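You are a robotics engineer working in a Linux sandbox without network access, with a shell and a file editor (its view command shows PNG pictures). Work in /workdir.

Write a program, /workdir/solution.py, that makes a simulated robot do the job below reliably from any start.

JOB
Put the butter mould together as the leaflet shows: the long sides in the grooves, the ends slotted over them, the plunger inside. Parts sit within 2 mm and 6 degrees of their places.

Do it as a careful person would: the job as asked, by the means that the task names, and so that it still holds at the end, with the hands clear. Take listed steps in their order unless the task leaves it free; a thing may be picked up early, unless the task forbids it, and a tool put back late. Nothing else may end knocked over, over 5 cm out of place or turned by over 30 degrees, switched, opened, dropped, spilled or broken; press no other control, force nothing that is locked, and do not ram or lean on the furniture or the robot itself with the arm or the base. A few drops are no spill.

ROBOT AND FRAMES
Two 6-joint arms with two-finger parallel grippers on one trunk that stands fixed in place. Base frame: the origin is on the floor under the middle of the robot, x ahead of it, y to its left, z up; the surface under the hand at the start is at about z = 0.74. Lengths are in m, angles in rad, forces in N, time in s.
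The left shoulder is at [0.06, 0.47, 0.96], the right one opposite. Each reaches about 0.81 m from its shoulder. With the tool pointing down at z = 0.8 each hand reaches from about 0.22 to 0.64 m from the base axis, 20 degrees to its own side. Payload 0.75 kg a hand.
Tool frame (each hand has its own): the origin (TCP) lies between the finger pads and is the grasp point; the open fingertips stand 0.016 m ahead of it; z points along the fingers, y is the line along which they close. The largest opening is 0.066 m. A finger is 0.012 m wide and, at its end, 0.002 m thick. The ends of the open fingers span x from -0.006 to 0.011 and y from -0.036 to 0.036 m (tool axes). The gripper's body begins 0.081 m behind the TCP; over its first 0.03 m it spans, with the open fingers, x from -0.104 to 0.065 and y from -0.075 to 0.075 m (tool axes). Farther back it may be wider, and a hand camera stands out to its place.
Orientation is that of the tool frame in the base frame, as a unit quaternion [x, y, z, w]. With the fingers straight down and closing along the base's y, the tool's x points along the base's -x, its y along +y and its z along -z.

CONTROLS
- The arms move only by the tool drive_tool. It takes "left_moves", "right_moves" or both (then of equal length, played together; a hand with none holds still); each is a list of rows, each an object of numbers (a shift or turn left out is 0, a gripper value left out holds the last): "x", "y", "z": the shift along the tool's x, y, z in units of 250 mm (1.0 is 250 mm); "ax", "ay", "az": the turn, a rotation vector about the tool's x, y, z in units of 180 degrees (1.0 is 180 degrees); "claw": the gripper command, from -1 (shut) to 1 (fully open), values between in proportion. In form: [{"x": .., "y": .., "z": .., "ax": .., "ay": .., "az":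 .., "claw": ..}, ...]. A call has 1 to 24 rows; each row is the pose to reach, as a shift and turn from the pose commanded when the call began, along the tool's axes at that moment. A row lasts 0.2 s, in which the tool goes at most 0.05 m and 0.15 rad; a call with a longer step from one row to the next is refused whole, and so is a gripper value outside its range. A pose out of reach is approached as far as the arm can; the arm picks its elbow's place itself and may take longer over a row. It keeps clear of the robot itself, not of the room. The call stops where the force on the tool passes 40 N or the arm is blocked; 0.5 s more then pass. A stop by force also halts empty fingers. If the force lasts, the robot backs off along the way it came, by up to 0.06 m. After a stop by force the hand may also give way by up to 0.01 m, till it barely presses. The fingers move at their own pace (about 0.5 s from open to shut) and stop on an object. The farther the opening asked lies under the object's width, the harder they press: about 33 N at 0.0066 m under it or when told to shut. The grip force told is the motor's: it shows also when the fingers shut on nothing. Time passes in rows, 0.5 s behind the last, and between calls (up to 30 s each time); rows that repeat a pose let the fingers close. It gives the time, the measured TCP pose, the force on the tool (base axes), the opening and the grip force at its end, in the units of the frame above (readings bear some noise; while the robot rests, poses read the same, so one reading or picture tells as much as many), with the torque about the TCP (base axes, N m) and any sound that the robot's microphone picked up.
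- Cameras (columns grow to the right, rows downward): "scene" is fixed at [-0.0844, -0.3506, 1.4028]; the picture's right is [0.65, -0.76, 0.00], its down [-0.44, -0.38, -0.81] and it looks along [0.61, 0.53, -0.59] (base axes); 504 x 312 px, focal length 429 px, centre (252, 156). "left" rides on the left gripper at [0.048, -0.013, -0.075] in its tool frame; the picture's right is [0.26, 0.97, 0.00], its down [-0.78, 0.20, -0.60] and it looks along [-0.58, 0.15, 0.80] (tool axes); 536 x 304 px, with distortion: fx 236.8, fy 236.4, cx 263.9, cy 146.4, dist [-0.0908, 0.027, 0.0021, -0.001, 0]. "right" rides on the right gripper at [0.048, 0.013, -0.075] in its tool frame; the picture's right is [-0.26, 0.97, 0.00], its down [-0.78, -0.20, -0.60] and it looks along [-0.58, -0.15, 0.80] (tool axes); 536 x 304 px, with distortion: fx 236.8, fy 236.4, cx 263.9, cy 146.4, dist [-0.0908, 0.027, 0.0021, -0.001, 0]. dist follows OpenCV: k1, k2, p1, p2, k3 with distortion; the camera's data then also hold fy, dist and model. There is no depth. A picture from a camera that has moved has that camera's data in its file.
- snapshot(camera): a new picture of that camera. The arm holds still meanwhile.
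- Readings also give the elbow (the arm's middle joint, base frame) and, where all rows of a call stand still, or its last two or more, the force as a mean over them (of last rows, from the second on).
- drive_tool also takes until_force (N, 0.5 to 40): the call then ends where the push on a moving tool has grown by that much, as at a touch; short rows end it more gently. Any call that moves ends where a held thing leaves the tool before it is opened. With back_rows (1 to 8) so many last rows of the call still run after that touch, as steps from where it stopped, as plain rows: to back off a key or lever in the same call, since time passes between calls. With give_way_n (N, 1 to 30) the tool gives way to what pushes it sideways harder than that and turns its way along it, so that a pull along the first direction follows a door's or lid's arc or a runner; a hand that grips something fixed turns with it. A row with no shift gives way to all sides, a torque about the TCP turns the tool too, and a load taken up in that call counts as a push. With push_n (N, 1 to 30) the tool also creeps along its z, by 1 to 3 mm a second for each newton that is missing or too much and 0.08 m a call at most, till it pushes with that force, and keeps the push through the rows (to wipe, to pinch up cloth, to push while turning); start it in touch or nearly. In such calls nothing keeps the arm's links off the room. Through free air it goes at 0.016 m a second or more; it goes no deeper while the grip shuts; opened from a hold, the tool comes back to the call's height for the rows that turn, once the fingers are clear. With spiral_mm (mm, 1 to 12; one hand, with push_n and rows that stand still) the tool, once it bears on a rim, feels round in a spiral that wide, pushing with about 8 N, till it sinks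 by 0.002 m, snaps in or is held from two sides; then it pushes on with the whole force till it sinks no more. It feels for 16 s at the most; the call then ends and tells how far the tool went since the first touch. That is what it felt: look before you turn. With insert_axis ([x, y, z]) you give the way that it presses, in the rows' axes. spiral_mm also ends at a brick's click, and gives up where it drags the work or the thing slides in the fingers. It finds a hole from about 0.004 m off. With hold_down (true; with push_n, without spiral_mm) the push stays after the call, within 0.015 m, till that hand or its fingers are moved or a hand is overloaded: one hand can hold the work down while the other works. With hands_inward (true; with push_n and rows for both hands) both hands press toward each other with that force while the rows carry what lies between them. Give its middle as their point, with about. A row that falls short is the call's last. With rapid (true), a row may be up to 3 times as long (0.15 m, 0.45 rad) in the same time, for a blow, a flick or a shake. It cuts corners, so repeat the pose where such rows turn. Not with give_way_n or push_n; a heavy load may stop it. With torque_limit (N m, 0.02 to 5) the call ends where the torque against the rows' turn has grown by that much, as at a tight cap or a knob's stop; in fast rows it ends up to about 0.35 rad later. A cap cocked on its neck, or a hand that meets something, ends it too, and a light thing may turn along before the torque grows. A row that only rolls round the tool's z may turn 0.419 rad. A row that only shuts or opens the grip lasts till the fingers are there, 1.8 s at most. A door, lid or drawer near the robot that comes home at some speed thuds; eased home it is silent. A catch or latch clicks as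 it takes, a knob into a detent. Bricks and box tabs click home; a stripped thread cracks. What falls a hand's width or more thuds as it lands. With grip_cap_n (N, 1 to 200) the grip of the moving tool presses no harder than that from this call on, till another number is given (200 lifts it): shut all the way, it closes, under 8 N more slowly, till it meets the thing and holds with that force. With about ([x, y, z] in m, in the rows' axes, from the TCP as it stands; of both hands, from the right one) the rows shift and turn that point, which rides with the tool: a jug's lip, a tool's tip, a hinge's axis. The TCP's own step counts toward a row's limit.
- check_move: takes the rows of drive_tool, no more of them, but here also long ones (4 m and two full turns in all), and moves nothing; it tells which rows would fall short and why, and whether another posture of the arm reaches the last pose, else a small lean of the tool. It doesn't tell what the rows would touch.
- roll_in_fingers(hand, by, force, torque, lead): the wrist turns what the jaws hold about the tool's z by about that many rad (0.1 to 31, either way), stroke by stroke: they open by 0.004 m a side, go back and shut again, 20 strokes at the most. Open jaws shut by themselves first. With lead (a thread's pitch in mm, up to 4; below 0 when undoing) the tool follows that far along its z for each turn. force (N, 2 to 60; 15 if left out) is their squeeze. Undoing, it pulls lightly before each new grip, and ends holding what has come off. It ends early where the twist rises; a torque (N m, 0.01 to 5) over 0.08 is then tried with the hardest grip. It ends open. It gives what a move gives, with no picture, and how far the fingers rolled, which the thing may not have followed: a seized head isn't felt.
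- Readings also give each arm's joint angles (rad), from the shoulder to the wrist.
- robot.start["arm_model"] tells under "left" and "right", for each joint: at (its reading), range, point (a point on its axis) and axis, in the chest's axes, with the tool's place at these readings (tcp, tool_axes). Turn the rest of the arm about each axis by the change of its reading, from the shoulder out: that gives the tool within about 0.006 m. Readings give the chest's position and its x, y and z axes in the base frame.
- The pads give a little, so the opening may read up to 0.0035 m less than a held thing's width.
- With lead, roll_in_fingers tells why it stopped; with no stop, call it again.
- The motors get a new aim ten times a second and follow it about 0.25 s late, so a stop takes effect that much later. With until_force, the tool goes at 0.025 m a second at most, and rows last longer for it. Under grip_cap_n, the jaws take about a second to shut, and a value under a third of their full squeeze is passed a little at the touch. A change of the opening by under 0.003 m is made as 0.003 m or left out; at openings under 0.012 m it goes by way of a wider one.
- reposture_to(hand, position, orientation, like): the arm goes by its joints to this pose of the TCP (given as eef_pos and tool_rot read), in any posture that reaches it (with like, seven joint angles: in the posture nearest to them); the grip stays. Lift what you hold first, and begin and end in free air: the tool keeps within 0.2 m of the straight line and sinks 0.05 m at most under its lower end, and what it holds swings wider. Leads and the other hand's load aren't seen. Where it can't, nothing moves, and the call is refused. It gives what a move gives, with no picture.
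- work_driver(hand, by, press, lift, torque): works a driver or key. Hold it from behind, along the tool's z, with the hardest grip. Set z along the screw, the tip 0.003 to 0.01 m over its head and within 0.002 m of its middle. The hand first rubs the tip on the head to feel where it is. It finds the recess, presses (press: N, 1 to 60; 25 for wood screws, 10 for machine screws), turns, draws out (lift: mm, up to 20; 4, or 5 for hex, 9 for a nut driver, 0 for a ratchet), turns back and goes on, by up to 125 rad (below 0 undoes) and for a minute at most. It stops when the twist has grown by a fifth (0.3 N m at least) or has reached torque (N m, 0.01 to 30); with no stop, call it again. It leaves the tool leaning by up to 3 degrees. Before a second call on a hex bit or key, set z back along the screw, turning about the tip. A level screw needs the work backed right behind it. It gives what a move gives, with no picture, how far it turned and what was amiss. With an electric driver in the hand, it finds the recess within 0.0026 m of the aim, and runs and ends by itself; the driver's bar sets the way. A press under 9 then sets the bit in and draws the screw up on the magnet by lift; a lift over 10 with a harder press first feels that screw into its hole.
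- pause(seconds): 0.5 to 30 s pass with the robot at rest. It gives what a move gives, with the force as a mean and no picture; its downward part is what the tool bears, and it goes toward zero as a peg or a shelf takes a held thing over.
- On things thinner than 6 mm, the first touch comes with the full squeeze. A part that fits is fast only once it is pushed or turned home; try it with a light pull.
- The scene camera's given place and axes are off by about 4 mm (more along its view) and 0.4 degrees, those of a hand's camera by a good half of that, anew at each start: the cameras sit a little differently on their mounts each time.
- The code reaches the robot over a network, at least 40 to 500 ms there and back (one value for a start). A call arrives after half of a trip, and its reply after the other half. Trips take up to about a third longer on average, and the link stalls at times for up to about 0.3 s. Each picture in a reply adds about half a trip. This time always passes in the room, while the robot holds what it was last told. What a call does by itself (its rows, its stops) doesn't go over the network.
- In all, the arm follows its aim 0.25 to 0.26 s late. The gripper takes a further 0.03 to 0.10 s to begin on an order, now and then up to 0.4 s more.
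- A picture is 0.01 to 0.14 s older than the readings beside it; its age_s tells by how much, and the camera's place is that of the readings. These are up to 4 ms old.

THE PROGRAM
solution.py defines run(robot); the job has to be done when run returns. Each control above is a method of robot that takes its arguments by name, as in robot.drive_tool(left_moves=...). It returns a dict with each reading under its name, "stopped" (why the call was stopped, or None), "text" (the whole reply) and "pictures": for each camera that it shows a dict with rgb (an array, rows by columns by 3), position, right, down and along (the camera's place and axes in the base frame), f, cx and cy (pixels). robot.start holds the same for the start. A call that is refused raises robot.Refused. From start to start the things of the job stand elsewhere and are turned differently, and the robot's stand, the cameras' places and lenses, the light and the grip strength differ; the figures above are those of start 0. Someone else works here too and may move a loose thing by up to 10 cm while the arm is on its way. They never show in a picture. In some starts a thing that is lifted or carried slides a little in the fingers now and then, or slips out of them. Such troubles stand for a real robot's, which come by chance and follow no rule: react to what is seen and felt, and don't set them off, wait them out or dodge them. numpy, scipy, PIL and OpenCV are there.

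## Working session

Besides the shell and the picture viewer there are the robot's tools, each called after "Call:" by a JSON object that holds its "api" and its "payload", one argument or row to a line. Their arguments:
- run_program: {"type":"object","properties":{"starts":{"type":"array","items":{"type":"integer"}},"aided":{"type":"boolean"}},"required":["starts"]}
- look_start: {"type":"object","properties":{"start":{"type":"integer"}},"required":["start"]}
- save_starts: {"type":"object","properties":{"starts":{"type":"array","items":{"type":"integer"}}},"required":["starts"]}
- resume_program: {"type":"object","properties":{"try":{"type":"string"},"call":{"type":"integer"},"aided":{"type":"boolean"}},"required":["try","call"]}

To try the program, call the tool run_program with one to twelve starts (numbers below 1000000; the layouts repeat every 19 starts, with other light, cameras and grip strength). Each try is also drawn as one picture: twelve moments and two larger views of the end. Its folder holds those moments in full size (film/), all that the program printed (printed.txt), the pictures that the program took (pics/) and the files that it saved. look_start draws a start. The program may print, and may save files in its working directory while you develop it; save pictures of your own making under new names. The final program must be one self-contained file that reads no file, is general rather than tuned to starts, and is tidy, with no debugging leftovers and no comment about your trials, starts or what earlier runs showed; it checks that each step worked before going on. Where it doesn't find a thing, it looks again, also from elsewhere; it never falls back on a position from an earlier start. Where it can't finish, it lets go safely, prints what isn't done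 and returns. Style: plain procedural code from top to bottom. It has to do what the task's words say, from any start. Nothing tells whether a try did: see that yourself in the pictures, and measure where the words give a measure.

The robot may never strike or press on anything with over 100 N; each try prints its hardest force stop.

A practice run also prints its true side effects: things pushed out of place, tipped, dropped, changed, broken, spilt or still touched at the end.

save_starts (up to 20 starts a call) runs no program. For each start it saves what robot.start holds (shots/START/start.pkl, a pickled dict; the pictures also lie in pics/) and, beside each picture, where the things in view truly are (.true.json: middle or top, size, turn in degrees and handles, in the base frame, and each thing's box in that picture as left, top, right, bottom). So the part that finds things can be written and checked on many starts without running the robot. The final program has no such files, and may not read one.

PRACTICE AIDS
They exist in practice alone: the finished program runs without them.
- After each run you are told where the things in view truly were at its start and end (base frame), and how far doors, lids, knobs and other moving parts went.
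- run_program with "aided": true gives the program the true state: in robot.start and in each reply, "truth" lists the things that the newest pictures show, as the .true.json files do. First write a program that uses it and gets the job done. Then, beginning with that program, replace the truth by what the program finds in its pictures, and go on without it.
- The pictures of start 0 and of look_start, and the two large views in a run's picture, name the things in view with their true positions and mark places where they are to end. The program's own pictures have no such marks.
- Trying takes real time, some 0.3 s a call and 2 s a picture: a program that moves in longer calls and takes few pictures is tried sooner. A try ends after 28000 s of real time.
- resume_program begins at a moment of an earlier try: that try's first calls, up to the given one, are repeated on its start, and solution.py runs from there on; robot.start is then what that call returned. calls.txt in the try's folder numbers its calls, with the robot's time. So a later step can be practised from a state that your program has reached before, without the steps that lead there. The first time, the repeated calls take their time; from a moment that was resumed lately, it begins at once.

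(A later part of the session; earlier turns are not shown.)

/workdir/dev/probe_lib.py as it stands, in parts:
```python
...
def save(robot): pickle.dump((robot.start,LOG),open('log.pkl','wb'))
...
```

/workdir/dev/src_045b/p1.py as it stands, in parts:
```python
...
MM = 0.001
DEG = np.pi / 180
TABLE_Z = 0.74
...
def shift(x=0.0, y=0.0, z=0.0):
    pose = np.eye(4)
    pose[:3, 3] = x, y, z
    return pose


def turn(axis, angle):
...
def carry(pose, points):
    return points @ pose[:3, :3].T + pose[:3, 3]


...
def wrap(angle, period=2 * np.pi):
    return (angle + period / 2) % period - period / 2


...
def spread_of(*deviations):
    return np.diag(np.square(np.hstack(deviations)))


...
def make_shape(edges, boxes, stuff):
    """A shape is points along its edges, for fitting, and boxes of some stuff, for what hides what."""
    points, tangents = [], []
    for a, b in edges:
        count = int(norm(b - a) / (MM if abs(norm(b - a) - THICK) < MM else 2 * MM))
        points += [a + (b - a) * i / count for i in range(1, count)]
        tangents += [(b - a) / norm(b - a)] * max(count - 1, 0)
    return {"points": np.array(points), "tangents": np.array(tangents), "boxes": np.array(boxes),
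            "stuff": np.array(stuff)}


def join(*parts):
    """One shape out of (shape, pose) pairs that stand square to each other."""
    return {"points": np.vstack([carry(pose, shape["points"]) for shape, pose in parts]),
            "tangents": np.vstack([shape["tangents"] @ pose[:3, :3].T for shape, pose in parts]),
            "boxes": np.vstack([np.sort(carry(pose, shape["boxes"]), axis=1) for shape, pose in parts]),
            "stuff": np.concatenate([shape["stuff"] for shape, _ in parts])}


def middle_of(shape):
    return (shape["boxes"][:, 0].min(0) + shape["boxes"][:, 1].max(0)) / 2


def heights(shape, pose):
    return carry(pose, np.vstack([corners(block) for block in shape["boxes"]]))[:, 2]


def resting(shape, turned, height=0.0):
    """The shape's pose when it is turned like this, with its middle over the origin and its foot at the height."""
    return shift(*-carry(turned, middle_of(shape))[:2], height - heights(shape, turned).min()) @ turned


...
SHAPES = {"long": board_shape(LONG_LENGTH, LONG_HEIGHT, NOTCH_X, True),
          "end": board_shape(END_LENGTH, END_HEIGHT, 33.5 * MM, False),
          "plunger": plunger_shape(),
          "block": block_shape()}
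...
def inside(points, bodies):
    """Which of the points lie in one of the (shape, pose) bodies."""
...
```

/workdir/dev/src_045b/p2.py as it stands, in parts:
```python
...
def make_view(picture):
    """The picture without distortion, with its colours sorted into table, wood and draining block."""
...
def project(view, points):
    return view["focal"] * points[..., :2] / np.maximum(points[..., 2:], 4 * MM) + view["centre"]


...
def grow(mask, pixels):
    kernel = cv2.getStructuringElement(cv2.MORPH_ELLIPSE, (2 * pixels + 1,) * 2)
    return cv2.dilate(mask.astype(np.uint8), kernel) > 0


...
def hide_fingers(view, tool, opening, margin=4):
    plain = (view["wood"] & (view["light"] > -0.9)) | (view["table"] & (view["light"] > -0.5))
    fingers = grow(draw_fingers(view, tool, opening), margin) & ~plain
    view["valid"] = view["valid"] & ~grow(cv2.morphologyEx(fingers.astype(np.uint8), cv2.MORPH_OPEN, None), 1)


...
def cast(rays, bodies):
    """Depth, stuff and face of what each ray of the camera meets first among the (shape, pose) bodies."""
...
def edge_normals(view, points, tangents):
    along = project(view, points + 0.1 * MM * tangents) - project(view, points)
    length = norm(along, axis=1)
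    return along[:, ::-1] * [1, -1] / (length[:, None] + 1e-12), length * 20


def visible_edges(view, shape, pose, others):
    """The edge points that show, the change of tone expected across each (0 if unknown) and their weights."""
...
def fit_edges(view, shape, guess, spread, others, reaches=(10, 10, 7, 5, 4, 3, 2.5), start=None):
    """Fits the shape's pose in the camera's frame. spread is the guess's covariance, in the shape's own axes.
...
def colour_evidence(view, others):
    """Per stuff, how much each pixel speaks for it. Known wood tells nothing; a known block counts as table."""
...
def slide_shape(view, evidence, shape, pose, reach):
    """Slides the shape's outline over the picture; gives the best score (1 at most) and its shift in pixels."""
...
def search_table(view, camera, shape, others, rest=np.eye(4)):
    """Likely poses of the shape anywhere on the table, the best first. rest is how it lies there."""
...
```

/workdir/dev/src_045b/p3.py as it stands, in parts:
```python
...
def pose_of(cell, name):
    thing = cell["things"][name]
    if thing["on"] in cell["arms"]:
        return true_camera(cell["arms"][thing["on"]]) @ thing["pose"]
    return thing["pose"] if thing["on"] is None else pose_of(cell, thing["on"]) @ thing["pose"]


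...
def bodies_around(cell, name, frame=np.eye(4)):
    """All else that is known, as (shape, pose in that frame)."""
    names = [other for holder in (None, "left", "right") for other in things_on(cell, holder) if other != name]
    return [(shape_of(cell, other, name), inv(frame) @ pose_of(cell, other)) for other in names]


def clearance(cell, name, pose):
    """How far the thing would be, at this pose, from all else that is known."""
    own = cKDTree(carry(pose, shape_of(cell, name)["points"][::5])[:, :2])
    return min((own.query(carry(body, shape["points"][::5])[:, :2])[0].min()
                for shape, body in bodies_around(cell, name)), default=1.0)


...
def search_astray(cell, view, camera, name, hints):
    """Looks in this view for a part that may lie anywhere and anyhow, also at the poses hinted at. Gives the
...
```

```bash
cd /workdir; grep -h "SEARCH\|TROUBLE\|NOTE\|STOP" runs/045_start306/dbg.txt | cut -c1-260 | head -40; echo; grep -h "SEARCH\|TROUBLE\|NOTE\|STOP" runs/045_start307/dbg.txt | cut -c1-260 | head -40; cat dev/ovm2.py; cat dev/t_junk.py | head -30
```

```text
c11 p4 TROUBLE the base has moved
c116 p36 TROUBLE the left arm was stopped: INJECTED drop of end 2
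c133 p40 SEARCH end 2  e0.95 s88 [592.4 234.9 793.3 | -22.71 -22.91 61.08] true-est [-26.   2.  26.] tilt 0  5s
c135 p41 SEARCH end 2 hint e0.78 s32 [577.3 289.8 846.3 | 132.70 75.14 -43.66] true-est [-17. -35.  16.] tilt 0  6s
c137 p42 SEARCH end 2 hint e0.94 s27 [574.8 154.8 747.7 | 12.10 -35.92 -117.00] true-est [-12.  76.  72.] tilt 0  4s
c139 p43 SEARCH end 2  e0.80 s59 [583.5 302.6 846.3 | 127.24 72.45 -54.50] true-est [-21. -46.  14.] tilt 0  5s
c141 p44 SEARCH end 2 hint e0.75 s54 [551.5 167.5 796.9 | -81.35 135.49 -32.68] true-est [-11.  77.  68.] tilt 0  5s
c143 p45 SEARCH end 2 hint e0.83 s60 [530.6 323.7 742.1 | 29.26 -8.00 -30.58] true-est [ 29. -72.  77.] tilt 0  6s
c145 p46 SEARCH end 2  e0.81 s51 [549.7 198.7 779.9 | -7.45 5.96 56.09] true-est [ 3. 37. 36.] tilt 0  5s
c147 p47 SEARCH end 2 hint e0.88 s31 [590.9 303.2 747.0 | 4.38 2.42 60.84] true-est [-40. -62.  69.] tilt 0  5s
c149 p48 SEARCH end 2 hint e0.93 s35 [622.5 226.0 754.5 | 28.66 -23.33 -112.08] true-est [-56.  12.  65.] tilt 0  4s
c151 p49 SEARCH end 2  False False ['[ 446. -134.  774.] yaw 9.0 tilt 0', '[553. 240. 842.] yaw -120.0 tilt 0'] 4s
c153 p50 SEARCH end 2  e0.68 s31 [567.0 222.5 787.2 | -2.10 10.56 -115.82] true-est [-17.  21.  29.] tilt 0  2s
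c155 p51 SEARCH end 2 hint False False ['[ 446. -134.  774.] yaw 9.0 tilt 0', '[553. 240. 842.] yaw -120.0 tilt 0'] 7s
c157 p52 SEARCH end 2 hint e0.71 s21 [467.7 -412.0 756.3 | -57.42 75.96 -63.96] true-est [-48. 280.  17.] tilt 0  6s
c161 p53 SEARCH end 2  e0.90 s21 [620.3 408.7 754.8 | -79.39 -50.18 56.73] true-est [ -43. -178.   87.] tilt 0  4s
c165 p54 SEARCH end 2 hint False False ['[ 446. -134.  774.] yaw 9.0 tilt 0', '[553. 240. 842.] yaw -120.0 tilt 0'] 2s
c167 p55 SEARCH end 2 hint e0.96 s23 [583.5 129.4 767.3 | 72.46 106.32 62.64] true-est [-53. 103.  87.] tilt 0  5s
c169 p56 SEARCH end 2  e0.83 s40 [565.7 235.4 801.8 | 1.71 5.75 -112.42] true-est [-13.   7.  14.] tilt 0  5s
c171 p57 SEARCH end 2 hint e0.75 s29 [574.2 281.9 760.3 | -6.71 19.31 57.55] true-est [-27. -48.  57.] tilt 0  5s
c173 p58 SEARCH end 2 hint e0.73 s65 [553.5 199.8 789.0 | -12.99 6.99 53.16] true-est [-1. 34. 27.] tilt 0  6s
c177 p59 SEARCH end 2  e0.81 s21 [635.0 355.5 746.8 | 7.32 -4.63 63.74] true-est [ -82. -112.   69.] tilt 0  4s
c181 p60 SEARCH end 2 hint False False ['[ 446. -134.  774.] yaw 9.0 tilt 0', '[553. 240. 842.] yaw -120.0 tilt 0'] 3s
c183 p61 SEARCH end 2 hint False False ['[ 446. -134.  774.] yaw 9.0 tilt 0', '[553. 240. 842.] yaw -120.0 tilt 0'] 4s
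c185 p62 SEARCH end 2  False False ['[ 446. -134.  774.] yaw 9.0 tilt 0', '[553. 240. 842.] yaw -120.0 tilt 0'] 4s
c187 p63 SEARCH end 2  False False ['[ 446. -134.  774.] yaw 9.0 tilt 0', '[553. 240. 842.] yaw -120.0 tilt 0'] 2s
c187 p63 TROUBLE the end 2 wasn't found
c201 p67 SEARCH end 2  e0.94 s87 [593.9 234.0 791.2 | -23.72 -21.78 60.74] true-est [-28.   2.  28.] tilt 0  4s
c203 p68 SEARCH end 2 hint e0.79 s31 [580.4 295.6 841.4 | 132.13 75.11 -45.94] true-est [-20. -41.  21.] tilt 0  5s
c205 p69 SEARCH end 2 hint e0.90 s55 [576.0 156.1 751.4 | 17.56 -31.43 -116.20] true-est [-12.  77.  68.] tilt 0  5s
c207 p70 SEARCH end 2  e0.77 s65 [730.2 -12.4 780.9 | -111.08 9.10 -26.54] true-est [-187.  230.   70.] tilt 0  5s
c209 p71 SEARCH end 2 hint False False ['[ 446. -134.  774.] yaw 9.0 tilt 0', '[553. 240. 842.] yaw -120.0 tilt 0'] 0s
c211 p72 SEARCH end 2 hint False False ['[ 446. -134.  774.] yaw 9.0 tilt 0', '[553. 240. 842.] yaw -120.0 tilt 0'] 0s
c213 p73 SEARCH end 2  e0.74 s68 [550.2 214.6 796.3 | -9.53 5.75 55.98] true-est [ 3. 20. 20.] tilt 0  4s
c215 p74 SEARCH end 2 hint e0.67 s68 [712.8 -11.7 743.9 | 30.24 -49.15 -92.70] true-est [-247. -129.   14.] tilt 0  6s
c219 p75 SEARCH end 2 hint False False ['[ 446. -134.  774.] yaw 9.0 tilt 0', '[553. 240. 842.] yaw -120.0 tilt 0'] 1s
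c223 p76 SEARCH end 2  False False ['[ 446. -134.  774.] yaw 9.0 tilt 0', '[553. 240. 842.] yaw -120.0 tilt 0'] 4s
c225 p77 SEARCH end 2  e0.76 s35 [565.8 222.9 789.4 | -1.85 9.45 -116.51] true-est [-15.  20.  27.] tilt 0  2s
c227 p78 SEARCH end 2 hint False False ['[ 446. -134.  774.] yaw 9.0 tilt 0', '[553. 240. 842.] yaw -120.0 tilt 0'] 7s
c229 p79 SEARCH end 2 hint e0.71 s22 [468.2 -414.6 755.8 | -56.76 74.66 -63.99] true-est [-48. 282.  17.] tilt 0  5s

c163 p50 TROUBLE the left arm was stopped: INJECTED drop of end 2
c180 p54 SEARCH end 2  False False ['[ 654. -173.  774.] yaw -38.0 tilt 0', '[484. 144. 815.] yaw 139.0 tilt 0'] 2s
c182 p55 SEARCH end 2  e0.97 s33 [552.2 172.4 745.4 | 25.98 -25.94 -45.19] true-est [-54. -23.  48.] tilt 0  3s
c184 p56 SEARCH end 2 hint e0.76 s24 [474.9 -417.4 753.9 | -60.62 73.96 -61.76] true-est [153. 245.  20.] tilt 0  2s
c188 p57 SEARCH end 2 hint False False ['[ 654. -173.  774.] yaw -38.0 tilt 0', '[484. 144. 815.] yaw 139.0 tilt 0'] 2s
c192 p58 SEARCH end 2  e0.73 s23 [473.6 -417.6 755.6 | -58.95 71.84 -59.65] true-est [154. 244.  17.] tilt 0  4s
c196 p59 SEARCH end 2 hint e0.72 s38 [738.1 -34.0 743.4 | -13.23 25.71 -132.60] true-est [ -92. -132.    6.] tilt 0  4s
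c198 p60 SEARCH end 2 hint False False ['[ 654. -173.  774.] yaw -38.0 tilt 0', '[484. 144. 815.] yaw 139.0 tilt 0'] 3s
c202 p61 SEARCH end 2  e0.74 s32 [522.3 -411.3 758.3 | 89.13 -54.32 -68.84] true-est [157. 244.  18.] tilt 0  3s
c206 p62 SEARCH end 2 hint False False ['[ 654. -173.  774.] yaw -38.0 tilt 0', '[484. 144. 815.] yaw 139.0 tilt 0'] 4s
c208 p63 SEARCH end 2 hint False False ['[ 654. -173.  774.] yaw -38.0 tilt 0', '[484. 144. 815.] yaw 139.0 tilt 0'] 2s
c212 p64 SEARCH end 2  False False ['[ 654. -173.  774.] yaw -38.0 tilt 0', '[484. 144. 815.] yaw 139.0 tilt 0'] 1s
c216 p65 SEARCH end 2  e0.69 s64 [418.6 55.4 766.8 | -10.66 -83.82 117.77] true-est [ 77. 110.  38.] tilt 0  5s
c220 p66 SEARCH end 2 hint e0.86 s38 [538.3 167.6 753.5 | -7.71 -6.88 133.68] true-est [-51. -22.  35.] tilt 0  3s
c222 p67 SEARCH end 2 hint e0.73 s23 [474.5 -413.5 756.0 | -59.76 74.38 -61.82] true-est [153. 241.  18.] tilt 0  3s
c224 p68 SEARCH end 2  False False ['[ 654. -173.  774.] yaw -38.0 tilt 0', '[484. 144. 815.] yaw 139.0 tilt 0'] 2s
c228 p69 SEARCH end 2  e0.89 s36 [456.2 117.6 811.6 | 29.92 81.47 116.79] true-est [12.  8. -6.] tilt 0  6s
c232 p70 SEARCH end 2 hint False False ['[ 654. -173.  774.] yaw -38.0 tilt 0', '[484. 144. 815.] yaw 139.0 tilt 0'] 2s
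c234 p71 SEARCH end 2 hint e0.72 s20 [473.3 -418.4 753.9 | -57.41 69.86 -58.79] true-est [154. 244.  18.] tilt 0  3s
c236 p72 SEARCH end 2  False False ['[ 654. -173.  774.] yaw -38.0 tilt 0', '[484. 144. 815.] yaw 139.0 tilt 0'] 3s
c238 p73 SEARCH end 2  False False ['[ 654. -173.  774.] yaw -38.0 tilt 0', '[484. 144. 815.] yaw 139.0 tilt 0'] 1s
c238 p73 TROUBLE the end 2 wasn't found
c252 p77 SEARCH end 2  False False ['[ 654. -173.  774.] yaw -38.0 tilt 0', '[484. 144. 815.] yaw 139.0 tilt 0'] 2s
c254 p78 SEARCH end 2  e0.98 s32 [552.1 172.1 745.0 | 25.65 -25.96 -45.29] true-est [-54. -23.  49.] tilt 0  3s
c256 p79 SEARCH end 2 hint e0.73 s23 [528.4 -416.9 754.8 | 78.11 -65.06 -77.47] true-est [152. 244.  20.] tilt 0  2s
c260 p80 SEARCH end 2 hint False False ['[ 654. -173.  774.] yaw -38.0 tilt 0', '[484. 144. 815.] yaw 139.0 tilt 0'] 2s
c264 p81 SEARCH end 2  e0.69 s21 [527.5 -414.6 757.9 | -59.96 -79.93 60.14] true-est [153. 243.  18.] tilt 0  3s
c268 p82 SEARCH end 2 hint False False ['[ 654. -173.  774.] yaw -38.0 tilt 0', '[484. 144. 815.] yaw 139.0 tilt 0'] 4s
c270 p83 SEARCH end 2 hint False False ['[ 654. -173.  774.] yaw -38.0 tilt 0', '[484. 144. 815.] yaw 139.0 tilt 0'] 2s
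c274 p84 SEARCH end 2  e0.73 s30 [522.6 -410.0 759.4 | 90.17 -55.73 -68.92] true-est [157. 242.  18.] tilt 0  3s
c278 p85 SEARCH end 2 hint False False ['[ 654. -173.  774.] yaw -38.0 tilt 0', '[484. 144. 815.] yaw 139.0 tilt 0'] 4s
c280 p86 SEARCH end 2 hint False False ['[ 654. -173.  774.] yaw -38.0 tilt 0', '[484. 144. 815.] yaw 139.0 tilt 0'] 3s
c284 p87 SEARCH end 2  False False ['[ 654. -173.  774.] yaw -38.0 tilt 0', '[484. 144. 815.] yaw 139.0 tilt 0'] 1s
c288 p88 SEARCH end 2  e0.71 s41 [389.7 22.0 781.9 | -145.50 53.56 -11.42] true-est [ 87. 113.  57.] tilt 0  4s
c292 p89 SEARCH end 2 hint e1.00 s48 [494.3 146.9 781.8 | 1.53 1.81 139.63] true-est [-11.  -3.   7.] tilt 0  3s
c294 p90 SEARCH end 2 hint False False ['[ 654. -173.  774.] yaw -38.0 tilt 0', '[484. 144. 815.] yaw 139.0 tilt 0'] 3s
c296 p91 SEARCH end 2  False False ['[ 654. -173.  774.] yaw -38.0 tilt 0', '[484. 144. 815.] yaw 139.0 tilt 0'] 2s
c300 p92 SEARCH end 2  e0.86 s37 [456.7 117.8 810.6 | 29.52 79.85 117.94] true-est [11.  8. -5.] tilt 0  6s
c304 p93 SEARCH end 2 hint False False ['[ 654. -173.  774.] yaw -38.0 tilt 0', '[484. 144. 815.] yaw 139.0 tilt 0'] 2s
c306 p94 SEARCH end 2 hint e0.76 s22 [526.9 -419.3 756.2 | 83.34 -62.37 -75.62] true-est [153. 247.  19.] tilt 0  2s
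"ovm2.py cols scale run:n[,n..] ... : overlays from several runs"
import sys
sys.argv[0]='x'; src=open('/workdir/dev/ov.py').read().split("if __name__")[0]; exec(src)
cols=int(sys.argv[1]);k=float(sys.argv[2]);ims=[]
for a in sys.argv[3:]:
    r,ns=a.split(':'); L={e['n']:e for e in pickle.load(open('/workdir/runs/%s/log.pkl'%r.replace('_','_start'),'rb'))}
    for n in ns.split(','): ims.append(overlay(L[int(n.rstrip('r'))],k,n.endswith('r')))
ims=[cv2.resize(i,ims[0].shape[1::-1]) for i in ims]
while len(ims)%cols: ims.append(ims[0]*0)
Image.fromarray(np.vstack([np.hstack(ims[i:i+cols]) for i in range(0,len(ims),cols)])).save('/workdir/dev/z1.png')
import pickle,sys
exec(open('src/p1.py').read()+open('src/p2.py').read())
L=pickle.load(open('runs/031_start32/log.pkl','rb'))
for e in L:
    if 62<=e['n']<=69:
        v=make_view(e['picture']); hide_fingers(v,*e['fingers']); f=e['fits'][0]
        out=[]
        for shape,mask in ((f['shape'],0),(base_shape([]),0),(base_shape([]),1),(base_shape([GROOVE_Y,-GROOVE_Y]),1)):
            w=dict(v,valid=v['valid']&grow(v['table'],14)) if mask else v
            g=fit_edges(w,shape,f['guess'],f['spread'],f['others'])
            out.append('%.2f/%3.0f %s'%(g['match'],g['support'],np.round(to_vector(inv(f['guess'])@g['pose'])[:2]/MM,1)))
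        print(e['n'],' | '.join(out))
```

```bash
cd /workdir; cat > dev/mk_astray.py <<'E'
import pickle,glob,numpy as np
out=[]
for r in sorted(glob.glob('runs/045_*/log.pkl'))+['runs/044_start203/log.pkl']:
    L=pickle.load(open(r,'rb')); k=0
    for e in L:
        if 'astray' in e:
            k+=1
            if k<=14: out.append(dict(run=r.split('/')[1],n=e['n'],picture=e['picture'],fingers=e['fingers'],truth=e['truth'],**e['astray']))
    print(r,k); del L
pickle.dump(out,open('dev/astray.pkl','wb')); print(len(out)); print(out[0].keys()); print(out[0]['truth'])
E
python dev/mk_astray.py; ls -la dev/astray.pkl
```

```text
runs/045_start300/log.pkl 8
runs/045_start301/log.pkl 0
runs/045_start302/log.pkl 4
runs/045_start303/log.pkl 6
runs/045_start304/log.pkl 60
runs/045_start305/log.pkl 4
runs/045_start306/log.pkl 190
runs/045_start307/log.pkl 188
runs/044_start203/log.pkl 2
66
dict_keys(['run', 'n', 'picture', 'fingers', 'truth', 'name', 'camera', 'things', 'others', 'hints'])
[{'name': 'butter mould base', 'centre': [0.425, 0.073, 0.751], 'size': [0.19, 0.135, 0.022], 'yaw': -113.0, 'tilt': 0, 'foot_top_z': [0.74, 0.762]}, {'name': 'long mould side', 'centre': [0.455, 0.061, 0.785], 'size': [0.15, 0.01, 0.06], 'yaw': -113.0, 'tilt': 0, 'foot_top_z': [0.755, 0.815]}, {'name': 'short mould end', 'centre': [0.393, 0.015, 0.839], 'size': [0.112, 0.01, 0.053], 'yaw': 162.0, 'tilt': 21, 'foot_top_z': [0.806, 0.872]}, {'name': 'long mould side', 'centre': [0.395, 0.086, 0.785], 'size': [0.15, 0.01, 0.06], 'yaw': -113.0, 'tilt': 0, 'foot_top_z': [0.755, 0.815]}, {'name': 'short mould end', 'centre': [0.446, 0.124, 0.788], 'size': [0.112, 0.01, 0.053], 'yaw': 157.0, 'tilt': 0, 'foot_top_z': [0.762, 0.815]}, {'name': 'butter mould plunger', 'centre': [0.58, 0.298, 0.783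], 'size': [0.099, 0.055, 0.087], 'yaw': 8.0, 'tilt': 0, 'foot_top_z': [0.74, 0.827]}]
-rw-r--r-- 1 agent agent 44250584 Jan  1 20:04 dev/astray.pkl
```

```bash
cd /workdir; cat > dev/t_astray.py <<'E'
import pickle,sys,time
src=''.join(open('src/p%d.py'%i).read() for i in (1,2,3,4,5))
exec(src)
if len(sys.argv)>1: exec(open(sys.argv[1]).read())
np.set_printoptions(linewidth=200,suppress=True,precision=2)
NAMES = {"long": "long mould side", "end": "short mould end", "plunger": "butter mould plunger"}
D=pickle.load(open('dev/astray.pkl','rb'))
sel=sys.argv[2].split(',') if len(sys.argv)>2 else None
tot={}
for e in D:
    if sel and e['run'][-3:] not in sel: continue
    view=make_view(e['picture']); hide_fingers(view,*e['fingers'])
    cell={'things':e['things'],'arms':{}}
    name=e['name']; kind=e['things'][name]['kind']
    t=time.process_time(); pose=search_astray(cell,view,e['camera'],name,[]); t=time.process_time()-t
    known=[carry(pose_of(cell,n),middle_of(SHAPES[kind])) for n,th in e['things'].items() if th['kind']==kind and th['pose'] is not None and (th['on'] is None or e['things'][th['on']]['pose'] is not None)]
    T=[x for x in e['truth'] if x['name']==NAMES[kind] and all(norm(k-x['centre'])>0.015 for k in known)]
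    px=[project(view,carry(inv(e['camera']),np.array(x['centre']))) for x in T]
    vis=[(p>[60,30]).all() and (p<[540,300]).all() and view['valid'][int(p[1]),int(p[0])] for p in px]
    if pose is None: res='none' if not any(vis) else 'MISS'; d=0
    else:
        c=carry(pose,middle_of(SHAPES[kind])); d=min([norm(c-x['centre']) for x in T]+[1])
        res='ok' if d<0.016 else ('WRONG' if any(vis) else 'phantom')
    tot[res]=tot.get(res,0)+1
    print(e['run'],e['n'],name,res,'%.0f'%(d*1000),'%.0fs'%t,[(np.round(np.array(x['foot_top_z'])*1000-740),x['tilt']) for x in T],flush=True)
print(tot)
E
cat > dev/x1.py <<'E'
def ways_to_lie(kind):
    if kind == "plunger":
        ways = [(0, 0, 0), (102, 0, 0), (0, 118, 0), (25, 0, 0), (0, 20, 0), (75, 0, 0), (0, 0, 22), (102, 0, 22),
                (0, 0, 72), (20, 0, 55), (0, 15, 55)]
    else:
        ways = [(90, 0, 0), (90, 0, 22), (90, 0, 72), (90, 15, 0), (90, -15, 0), (0, 0, 8), (0, 15, 8), (30, 0, 0),
                (60, 0, 0), (120, 0, 0), (150, 0, 0), (0,0,22),(0,0,48),(0,0,75),(0,25,60),(0,25,22),(0,45,22),(60,0,22),(120,0,22)]
    return [resting(SHAPES[kind], turn("y", pitch * DEG) @ turn("x", roll * DEG), height * MM)
            for roll, pitch, height in ways]
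E
(python dev/t_astray.py > dev/o0.txt 2>&1 &); python dev/t_astray.py dev/x1.py > dev/o1.txt 2>&1; paste <(cut -c1-44 dev/o0.txt | awk '{printf "%-46s\n",$0}') <(cut -d' ' -f4- dev/o1.txt); tail -1 dev/o1.txt
```

```text
045_start300 90 end 1 WRONG 19 7s [(array([   	1 ok 11 12s [(array([ 66., 132.]), 21)]
045_start300 91 end 1 MISS 0 2s [(array([ 66  	1 MISS 0 2s [(array([ 66., 132.]), 21)]
045_start300 133 plunger WRONG 94 4s [(array  	WRONG 94 4s [(array([ 75., 162.]), 0)]
045_start300 134 plunger ok 6 5s [(array([ 7  	ok 6 5s [(array([ 75., 162.]), 0)]
045_start300 135 plunger WRONG 106 1s [(arra  	WRONG 106 1s [(array([ 75., 162.]), 0)]
045_start300 136 plunger MISS 0 1s [(array([  	MISS 0 1s [(array([ 75., 162.]), 0)]
045_start300 137 plunger ok 12 4s [(array([   	ok 12 4s [(array([ 75., 162.]), 0)]
045_start300 138 plunger MISS 0 0s [(array([  	MISS 0 0s [(array([ 75., 162.]), 0)]
045_start302 28 long 2 ok 11 12s [(array([ 0  	2 ok 11 20s [(array([ 0., 34.]), 65)]
045_start302 29 long 2 ok 12 11s [(array([ 0  	2 ok 12 18s [(array([ 0., 34.]), 65)]
045_start302 168 plunger ok 9 4s [(array([ 7  	ok 9 3s [(array([ 75., 162.]), 0)]
045_start302 169 plunger ok 9 4s [(array([ 7  	ok 9 4s [(array([ 75., 162.]), 0)]
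045_start303 25 long 1 ok 2 9s [(array([22.,  	1 ok 2 15s [(array([22., 82.]), 0)]
045_start303 26 long 1 ok 2 7s [(array([22.,  	1 ok 2 12s [(array([22., 82.]), 0)]
045_start303 33 long 1 ok 2 7s [(array([22.,  	1 ok 2 13s [(array([22., 82.]), 0)]
045_start303 34 long 1 ok 2 7s [(array([22.,  	1 ok 2 12s [(array([22., 82.]), 0)]
045_start303 93 end 1 ok 7 6s [(array([ 0.,   	1 ok 7 10s [(array([ 0., 10.]), 90)]
045_start303 94 end 1 ok 3 6s [(array([ 0.,   	1 ok 3 9s [(array([ 0., 10.]), 90)]
045_start304 126 end 2 ok 5 6s [(array([75.,  	2 ok 5 10s [(array([75., 86.]), 90)]
045_start304 127 end 2 WRONG 59 4s [(array([  	2 WRONG 59 7s [(array([75., 86.]), 90)]
045_start304 150 long 2 MISS 0 5s [(array([1  	2 MISS 0 7s [(array([15., 76.]), 8)]
045_start304 151 long 2 WRONG 18 5s [(array(  	2 WRONG 18 7s [(array([15., 76.]), 8)]
045_start304 152 long 2 WRONG 341 11s [(arra  	2 WRONG 341 17s [(array([15., 76.]), 8)]
045_start304 153 long 2 MISS 0 6s [(array([1  	2 MISS 0 9s [(array([15., 76.]), 8)]
045_start304 154 long 2 WRONG 583 6s [(array  	2 WRONG 583 8s [(array([15., 76.]), 8)]
045_start304 155 long 2 ok 8 6s [(array([15.  	2 ok 8 9s [(array([15., 76.]), 8)]
045_start304 156 long 2 MISS 0 5s [(array([1  	2 MISS 0 7s [(array([15., 76.]), 8)]
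045_start304 157 long 2 MISS 0 3s [(array([1  	2 MISS 0 4s [(array([15., 76.]), 8)]
045_start304 158 long 2 none 0 1s [(array([1  	2 none 0 2s [(array([15., 76.]), 8)]
045_start304 159 long 2 phantom 312 6s [(arr  	2 phantom 299 9s [(array([15., 76.]), 8)]
045_start304 160 long 2 none 0 0s [(array([1  	2 none 0 0s [(array([15., 76.]), 8)]
045_start304 161 long 2 none 0 1s [(array([1  	2 none 0 3s [(array([15., 76.]), 8)]
045_start305 74 end 1 ok 5 5s [(array([ 0.,   	1 ok 5 9s [(array([ 0., 10.]), 90)]
045_start305 75 end 1 ok 4 7s [(array([ 0.,   	1 ok 4 11s [(array([ 0., 10.]), 90)]
045_start305 110 plunger ok 4 3s [(array([ 7  	ok 4 3s [(array([ 75., 162.]), 0)]
045_start305 111 plunger ok 5 5s [(array([ 7  	ok 5 5s [(array([ 75., 162.]), 0)]
045_start306 40 end 2 WRONG 44 6s [(array([   	2 WRONG 44 9s [(array([ 75., 129.]), 0)]
045_start306 41 end 2 WRONG 55 6s [(array([   	2 WRONG 47 10s [(array([ 75., 129.]), 0)]
045_start306 42 end 2 WRONG 105 7s [(array([  	2 WRONG 36 11s [(array([ 75., 129.]), 0)]
045_start306 43 end 2 WRONG 282 6s [(array([  	2 WRONG 45 10s [(array([ 75., 129.]), 0)]
045_start306 44 end 2 WRONG 393 7s [(array([  	2 WRONG 41 11s [(array([ 75., 129.]), 0)]
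045_start306 45 end 2 WRONG 110 6s [(array([  	2 ok 6 11s [(array([ 75., 129.]), 0)]
045_start306 46 end 2 WRONG 52 6s [(array([   	2 WRONG 23 9s [(array([ 75., 129.]), 0)]
045_start306 47 end 2 WRONG 108 7s [(array([  	2 WRONG 63 11s [(array([ 75., 129.]), 0)]
045_start306 48 end 2 phantom 87 5s [(array(  	2 phantom 87 7s [(array([ 75., 129.]), 0)]
045_start306 49 end 2 none 0 4s [(array([ 75  	2 none 0 6s [(array([ 75., 129.]), 0)]
045_start306 50 end 2 phantom 93 3s [(array(  	2 ok 11 4s [(array([ 75., 129.]), 0)]
045_start306 51 end 2 MISS 0 9s [(array([ 75  	2 WRONG 51 12s [(array([ 75., 129.]), 0)]
045_start306 52 end 2 WRONG 660 7s [(array([  	2 WRONG 660 10s [(array([ 75., 129.]), 0)]
045_start306 53 end 2 WRONG 203 5s [(array([  	2 WRONG 203 7s [(array([ 75., 129.]), 0)]
045_start307 54 end 2 MISS 0 3s [(array([ 48  	2 MISS 0 4s [(array([ 48., 101.]), 0)]
045_start307 55 end 2 WRONG 76 4s [(array([   	2 WRONG 76 5s [(array([ 48., 101.]), 0)]
045_start307 56 end 2 WRONG 565 3s [(array([  	2 WRONG 42 4s [(array([ 48., 101.]), 0)]
045_start307 57 end 2 none 0 3s [(array([ 48  	2 none 0 5s [(array([ 48., 101.]), 0)]
045_start307 58 end 2 WRONG 568 4s [(array([  	2 WRONG 568 6s [(array([ 48., 101.]), 0)]
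045_start307 59 end 2 phantom 324 4s [(array  	2 phantom 321 7s [(array([ 48., 101.]), 0)]
045_start307 60 end 2 none 0 3s [(array([ 48  	2 none 0 5s [(array([ 48., 101.]), 0)]
045_start307 61 end 2 WRONG 563 3s [(array([  	2 WRONG 563 4s [(array([ 48., 101.]), 0)]
045_start307 62 end 2 none 0 4s [(array([ 48  	2 phantom 324 7s [(array([ 48., 101.]), 0)]
045_start307 63 end 2 none 0 3s [(array([ 48  	2 none 0 4s [(array([ 48., 101.]), 0)]
045_start307 64 end 2 none 0 2s [(array([ 48  	2 none 0 2s [(array([ 48., 101.]), 0)]
045_start307 65 end 2 phantom 139 5s [(array  	2 phantom 139 8s [(array([ 48., 101.]), 0)]
045_start307 66 end 2 WRONG 64 4s [(array([   	2 ok 8 5s [(array([ 48., 101.]), 0)]
045_start307 67 end 2 WRONG 562 3s [(array([  	2 WRONG 562 4s [(array([ 48., 101.]), 0)]
044_start203 4 plunger ok 5 3s [(array([ 75.  	ok 5 3s [(array([ 75., 162.]), 0)]
044_start203 5 plunger ok 5 4s [(array([ 75.  	ok 5 4s [(array([ 75., 162.]), 0)]
{'WRONG': 23, 'MISS': 9, 'ok': 20, 'none': 9  	8, 'WRONG': 21, 'none': 8, 'phantom': 5}
{'ok': 24, 'MISS': 8, 'WRONG': 21, 'none': 8, 'phantom': 5}
```

```bash
cd /workdir; cat > dev/t_show.py <<'E'
import pickle,sys
from PIL import Image
src=''.join(open('src/p%d.py'%i).read() for i in (1,2,3,4,5)); exec(src)
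D=pickle.load(open('dev/astray.pkl','rb'))
ims=[]
for a in sys.argv[1:]:
    r,n=a.split(':'); e=[e for e in D if e['run'].endswith(r) and e['n']==int(n)][0]
    ims.append(cv2.resize(np.asarray(e['picture']['rgb'])[:230,120:420],None,fx=2.2,fy=2.2,interpolation=cv2.INTER_CUBIC))
while len(ims)%3: ims.append(ims[0]*0)
Image.fromarray(np.vstack([np.hstack(ims[i:i+3]) for i in range(0,len(ims),3)])).save('dev/z1.png')
E
python dev/t_show.py 306:40 306:41 306:42 307:54 307:55 300:133
```

```text
(no output)
```

View /workdir/dev/z1.png

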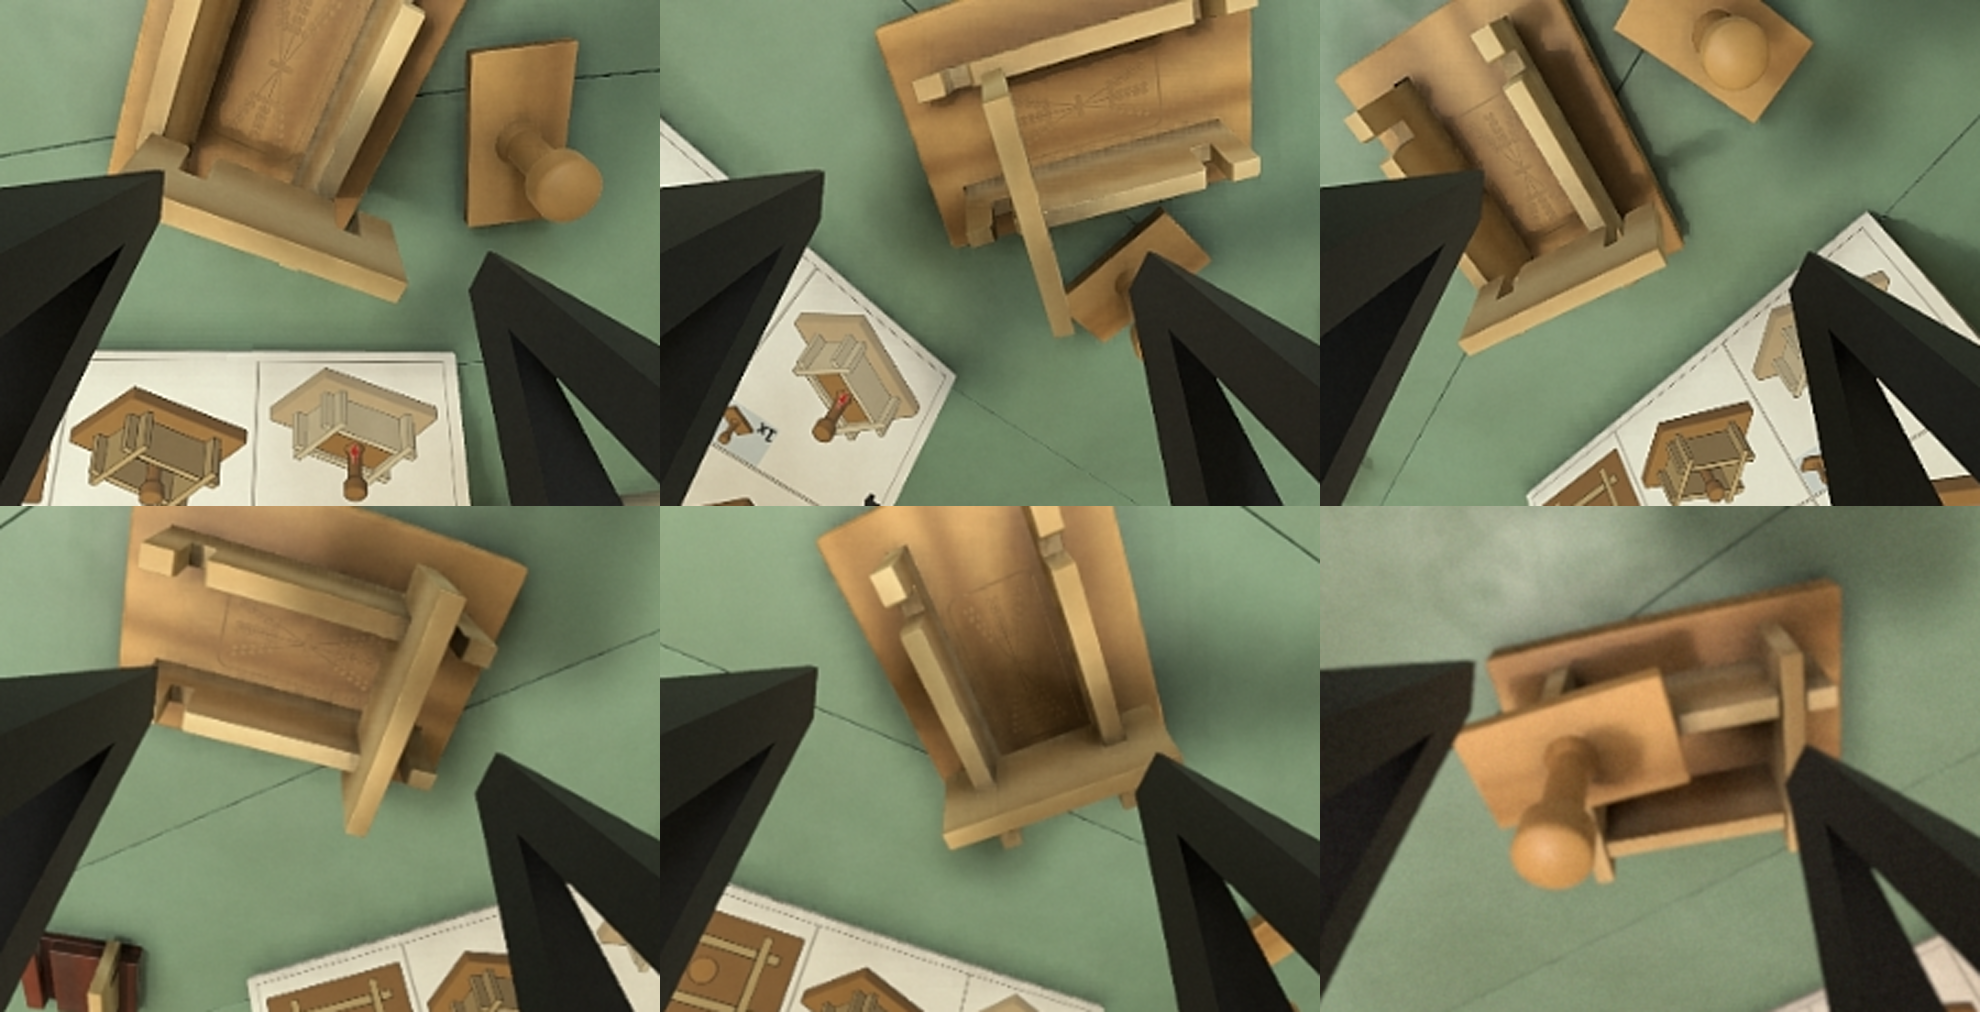

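```bash
cd /workdir; cat > dev/x2.py <<'E'
def stray_edges(view, others, count=8):
    """Per direction, how near each pixel is to an edge of that direction that no known thing accounts for."""
    across, down = (cv2.Sobel(view["tones"], cv2.CV_32F, *order) / 8 for order in ((1, 0), (0, 1)))
    doubled = ((across + 1j * down) ** 2).sum(2)
    known = np.zeros(view["valid"].shape, bool)
    for i, (shape, pose) in enumerate(others):
        chosen = visible_edges(view, shape, pose, others[:i] + others[i + 1:])[0]
        known[tuple(np.round(project(view, carry(pose, shape["points"][chosen]))).astype(int).T[::-1])] = True
    strong = (abs(doubled) > THR ** 2) & ~grow(known | ~view["valid"], 2) & grow(view["wood"], 2)
    maps = []
    for angle in np.arange(count) * 2 * np.pi / count:
        edges = strong & (abs(wrap(np.angle(doubled) - angle)) < 0.6)
        maps.append(np.exp(-0.5 * (cv2.distanceTransform((~edges).astype(np.uint8), cv2.DIST_L2, 3) / SIG) ** 2))
    return np.array(maps)
THR, SIG, KEEP = 0.025, 2.0, 30

def scan_edges(view, camera, shape, others, rests, centre):
    maps, found = stray_edges(view, others), []
    steps = np.arange(-110, 111, 5) * MM
    spots = np.array([(centre[0] + x, centre[1] + y, TABLE_Z) for x, y in product(steps, steps)])
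    seen = carry(inv(camera), spots).astype(np.float32)
    blank = dict(view, valid=np.ones_like(view["valid"]))
    for rest, yaw in product(rests, np.arange(0, 360, 10) * DEG):
        turned = turn("z", yaw) @ rest
        pose = inv(camera) @ shift(*centre[:2], TABLE_Z) @ turned
        points = carry(pose, shape["points"])
        shown = np.flatnonzero(cast(points / points[:, 2:], [(shape, pose)])[0] > points[:, 2] - 0.7 * MM)[::5]
        normals, spacing = edge_normals(view, points[shown], shape["tangents"][shown] @ pose[:3, :3].T)
        direction = np.round(np.arctan2(normals[:, 1], normals[:, 0]) * len(maps) / np.pi).astype(int) % len(maps)
        pixels = project(view, seen[:, None] + (carry(turned, shape["points"][shown]) @ camera[:3, :3]).astype(np.float32))
        column, row = np.clip(np.round(pixels), 0, np.array(maps.shape[:0:-1]) - 1).astype(int).transpose(2, 0, 1)
        scores = maps[direction, row, column] @ spacing / spacing.sum()
        found.append((scores.max(), shift(*spots[scores.argmax()]) @ turned))
    return sorted(found, key=lambda item: -item[0])

def ways_to_lie2(kind):
    if kind == "plunger":
        ways = [(0, 0, 22), (102, 0, 22), (0, 0, 75), (20, 0, 55), (0, 15, 55)]
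    else:
        ways = [(90, 0, 22), (90, 0, 72), (90, 15, 0), (90, -15, 0), (0,0,18),(0,0,48),(0,0,75),(0,25,60),(0,25,22),(0,45,22),(60,0,22),(120,0,22)]
    return [resting(SHAPES[kind], turn("y", pitch * DEG) @ turn("x", roll * DEG), height * MM)
            for roll, pitch, height in ways]

def search_astray(cell, view, camera, name, hints):
    kind = cell["things"][name]["kind"]
    shape, others = SHAPES[kind], bodies_around(cell, name, camera)
    starts = [item for rest in ways_to_lie(kind) for item in search_table(view, camera, shape, others, rest)[:2]]
    starts = [pose for score, pose in starts if score > 0.3] + hints
    t=time.process_time()
    sc = scan_edges(view, camera, shape, others, ways_to_lie2(kind), pose_of(cell, "base")[:3, 3])[:KEEP]
    n0=len(starts); starts += [pose for score, pose in sc]
    global INFO
    INFO='scan %.0fs'%(time.process_time()-t)
    overturn = shift(*middle_of(shape)) @ turn("x", np.pi) @ shift(*-middle_of(shape))
    evidence, found = colour_evidence(view, others), []
    global CAND; CAND=[]
    for (i,start), flip in product(enumerate(starts), [np.eye(4)] if kind == "plunger" else [np.eye(4), overturn]):
        fit = {"pose": inv(camera) @ start @ flip}
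        for reaches in ((10, 10, 7, 5), (5, 4, 3, 2.5)):
            fit = fit_edges(view, shape, fit["pose"], spread_of([10 * MM] * 3, [10 * DEG] * 3), others, reaches)
        pose = camera @ fit["pose"]
        foot = heights(shape, pose).min() - TABLE_Z
        rests = abs(foot) < 10 * MM or (0 < foot < 0.09 and clearance(cell, name, pose) < 30 * MM)
        burial = inside(carry(fit["pose"], (shape["points"] + middle_of(shape)) / 2), others).mean()
        colours = slide_shape(view, evidence, shape, fit["pose"], 1)[0]
        CAND.append(dict(src=i-n0, pose=pose, fit=fit, rests=rests, burial=burial, colours=colours, foot=foot))
        if rests and burial<=.4 and fit["even"] > 0.65 and fit["support"] > 20:
            found.append((fit["even"] + fit["match"] + colours + min(fit["support"], 60) / 100, pose))
    return max(found, key=lambda item: item[0])[1] if found else None
E
python - <<'E'
s=open('/workdir/dev/t_astray.py').read()
s=s.replace("    tot[res]=tot.get(res,0)+1\n","""    tot[res]=tot.get(res,0)+1
    if 'CAND' in globals():
        for c in CAND: c['d']=min([norm(carry(c['pose'],middle_of(SHAPES[kind]))-x['centre']) for x in T]+[1])
        ALL.append(dict(run=e['run'],n=e['n'],vis=any(vis),cand=CAND)); pickle.dump(ALL,open('dev/cand_%s.pkl'%(sys.argv[3] if len(sys.argv)>3 else 'a'),'wb'))
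        g=[c for c in CAND if c['d']<.016]
        if g: c=max(g,key=lambda c:c['fit']['even']); print('    good: src',sorted({c['src'] for c in g})[:6],'e%.2f m%.2f s%.0f col%.2f bur%.2f'%(c['fit']['even'],c['fit']['match'],c['fit']['support'],c['colours'],c['burial']),INFO)
""").replace("tot={}","tot={};ALL=[]")
open('/workdir/dev/t_astray.py','w').write(s)
E
(timeout 570 python dev/t_astray.py dev/x2.py 306,300 a > dev/o0.txt 2>&1 &); timeout 570 python dev/t_astray.py dev/x2.py 307,304 b > dev/o1.txt 2>&1; cat dev/o0.txt dev/o1.txt | sed 's/\[(array.*//'
```

```text
    good: src [20, 23] e0.99 m0.99 s104 col0.50 bur0.00 scan 3s
045_start300 90 end 1 ok 11 11s 
045_start300 91 end 1 MISS 0 6s 
    good: src [0, 1, 2, 3, 4, 7] e1.00 m1.00 s44 col0.30 bur0.00 scan 1s
045_start300 133 plunger ok 12 6s 
    good: src [-6, -5, -4, -3, -2, 0] e0.91 m0.91 s44 col0.61 bur0.00 scan 1s
045_start300 134 plunger ok 6 6s 
    good: src [0, 1, 2, 3, 6, 7] e0.84 m0.85 s45 col0.22 bur0.00 scan 1s
045_start300 135 plunger ok 11 3s 
    good: src [0, 1, 3, 4, 6, 7] e0.95 m0.95 s45 col0.07 bur0.00 scan 1s
045_start300 136 plunger ok 12 3s 
    good: src [-5, 0, 1, 2, 7, 8] e0.97 m0.98 s71 col0.42 bur0.00 scan 1s
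045_start300 137 plunger ok 12 6s 
    good: src [0, 1, 3, 4, 12, 14] e0.91 m0.94 s24 col0.02 bur0.00 scan 1s
045_start300 138 plunger WRONG 41 2s 
    good: src [-10, -9, -8, 0, 2, 4] e0.95 m0.97 s93 col0.33 bur0.00 scan 3s
045_start306 40 end 2 WRONG 44 9s 
    good: src [0, 1, 2, 3, 4, 8] e1.00 m1.00 s95 col0.28 bur0.00 scan 3s
045_start306 41 end 2 WRONG 48 10s 
    good: src [1, 10, 16, 17] e0.95 m0.97 s79 col0.28 bur0.00 scan 3s
045_start306 42 end 2 ok 6 11s 
    good: src [17, 19, 21, 28] e0.93 m0.91 s95 col0.27 bur0.00 scan 3s
045_start306 43 end 2 WRONG 282 10s 
    good: src [6, 14] e0.96 m0.97 s80 col0.29 bur0.00 scan 3s
045_start306 44 end 2 ok 6 11s 
    good: src [0, 2, 3, 4, 5, 9] e0.97 m0.97 s115 col0.43 bur0.00 scan 3s
045_start306 45 end 2 ok 6 11s 
    good: src [0, 1, 5, 6, 20, 23] e0.95 m0.96 s93 col0.30 bur0.00 scan 3s
045_start306 46 end 2 ok 6 10s 
    good: src [1, 3, 8, 11, 15] e0.92 m0.94 s63 col0.36 bur0.00 scan 3s
045_start306 47 end 2 ok 6 11s 
    good: src [21] e0.98 m0.98 s95 col0.31 bur0.00 scan 2s
045_start306 48 end 2 ok 6 9s 
045_start306 49 end 2 phantom 98 9s 
045_start306 50 end 2 phantom 93 8s 
    good: src [1, 15, 28] e0.99 m0.99 s53 col0.31 bur0.00 scan 3s
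045_start306 51 end 2 WRONG 52 12s 
    good: src [3, 10, 17, 18, 27] e0.98 m0.99 s85 col0.19 bur0.00 scan 3s
045_start306 52 end 2 ok 6 11s 
045_start306 53 end 2 WRONG 203 9s 
{'ok': 13, 'MISS': 1, 'WRONG': 6, 'phantom': 2}
    good: src [0, 7] e0.92 m0.95 s85 col0.09 bur0.00 scan 2s
045_start304 126 end 2 ok 5 9s 
    good: src [2, 7, 21] e0.90 m0.90 s42 col0.06 bur0.00 scan 3s
045_start304 127 end 2 ok 8 8s 
    good: src [0, 1, 18, 20, 21] e0.83 m0.84 s66 col0.02 bur0.00 scan 3s
045_start304 150 long 2 ok 5 10s 
    good: src [4, 19, 22] e0.97 m0.97 s45 col0.08 bur0.00 scan 3s
045_start304 151 long 2 ok 6 10s 
    good: src [0, 1] e0.89 m0.90 s69 col0.03 bur0.00 scan 3s
045_start304 152 long 2 ok 6 15s 
    good: src [1, 3, 5, 12] e0.88 m0.90 s66 col0.01 bur0.00 scan 3s
045_start304 153 long 2 ok 5 11s 
    good: src [0, 6] e0.86 m0.88 s59 col0.05 bur0.00 scan 3s
045_start304 154 long 2 ok 6 11s 
    good: src [8, 15, 17, 18, 24, 26] e0.98 m0.98 s53 col0.09 bur0.00 scan 3s
045_start304 155 long 2 ok 6 11s 
    good: src [0, 1, 8, 26] e0.86 m0.87 s67 col0.02 bur0.00 scan 3s
045_start304 156 long 2 ok 5 10s 
    good: src [0, 1, 21, 23] e0.90 m0.93 s53 col-0.00 bur0.00 scan 3s
045_start304 157 long 2 ok 6 9s 
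045_start304 158 long 2 none 0 7s 
045_start304 159 long 2 phantom 312 11s 
045_start304 160 long 2 none 0 7s 
045_start304 161 long 2 none 0 7s 
    good: src [0, 1, 2, 3, 4, 5] e0.95 m0.95 s71 col0.17 bur0.15 scan 3s
045_start307 54 end 2 ok 3 7s 
    good: src [8, 13, 21] e0.97 m0.97 s67 col0.19 bur0.08 scan 3s
045_start307 55 end 2 ok 3 8s 
    good: src [5, 6, 11] e0.99 m0.99 s58 col0.16 bur0.15 scan 3s
045_start307 56 end 2 ok 2 8s 
045_start307 57 end 2 none 0 5s 
    good: src [0, 1, 3, 4, 6, 10] e0.97 m0.97 s72 col0.16 bur0.07 scan 3s
045_start307 58 end 2 ok 2 9s 
045_start307 59 end 2 phantom 324 8s 
045_start307 60 end 2 none 0 6s 
    good: src [0, 1, 2, 3, 4, 5] e0.97 m0.97 s41 col0.18 bur0.09 scan 3s
045_start307 61 end 2 WRONG 16 8s 
045_start307 62 end 2 none 0 9s 
045_start307 63 end 2 none 0 7s 
045_start307 64 end 2 none 0 5s 
045_start307 65 end 2 phantom 143 11s 
    good: src [-9] e0.42 m0.55 s29 col0.29 bur0.00 scan 3s
045_start307 66 end 2 WRONG 64 9s 
    good: src [0, 5, 7, 8, 18] e0.99 m0.99 s58 col0.16 bur0.15 scan 3s
045_start307 67 end 2 ok 1 9s 
{'ok': 15, 'none': 8, 'phantom': 3, 'WRONG': 2}
```

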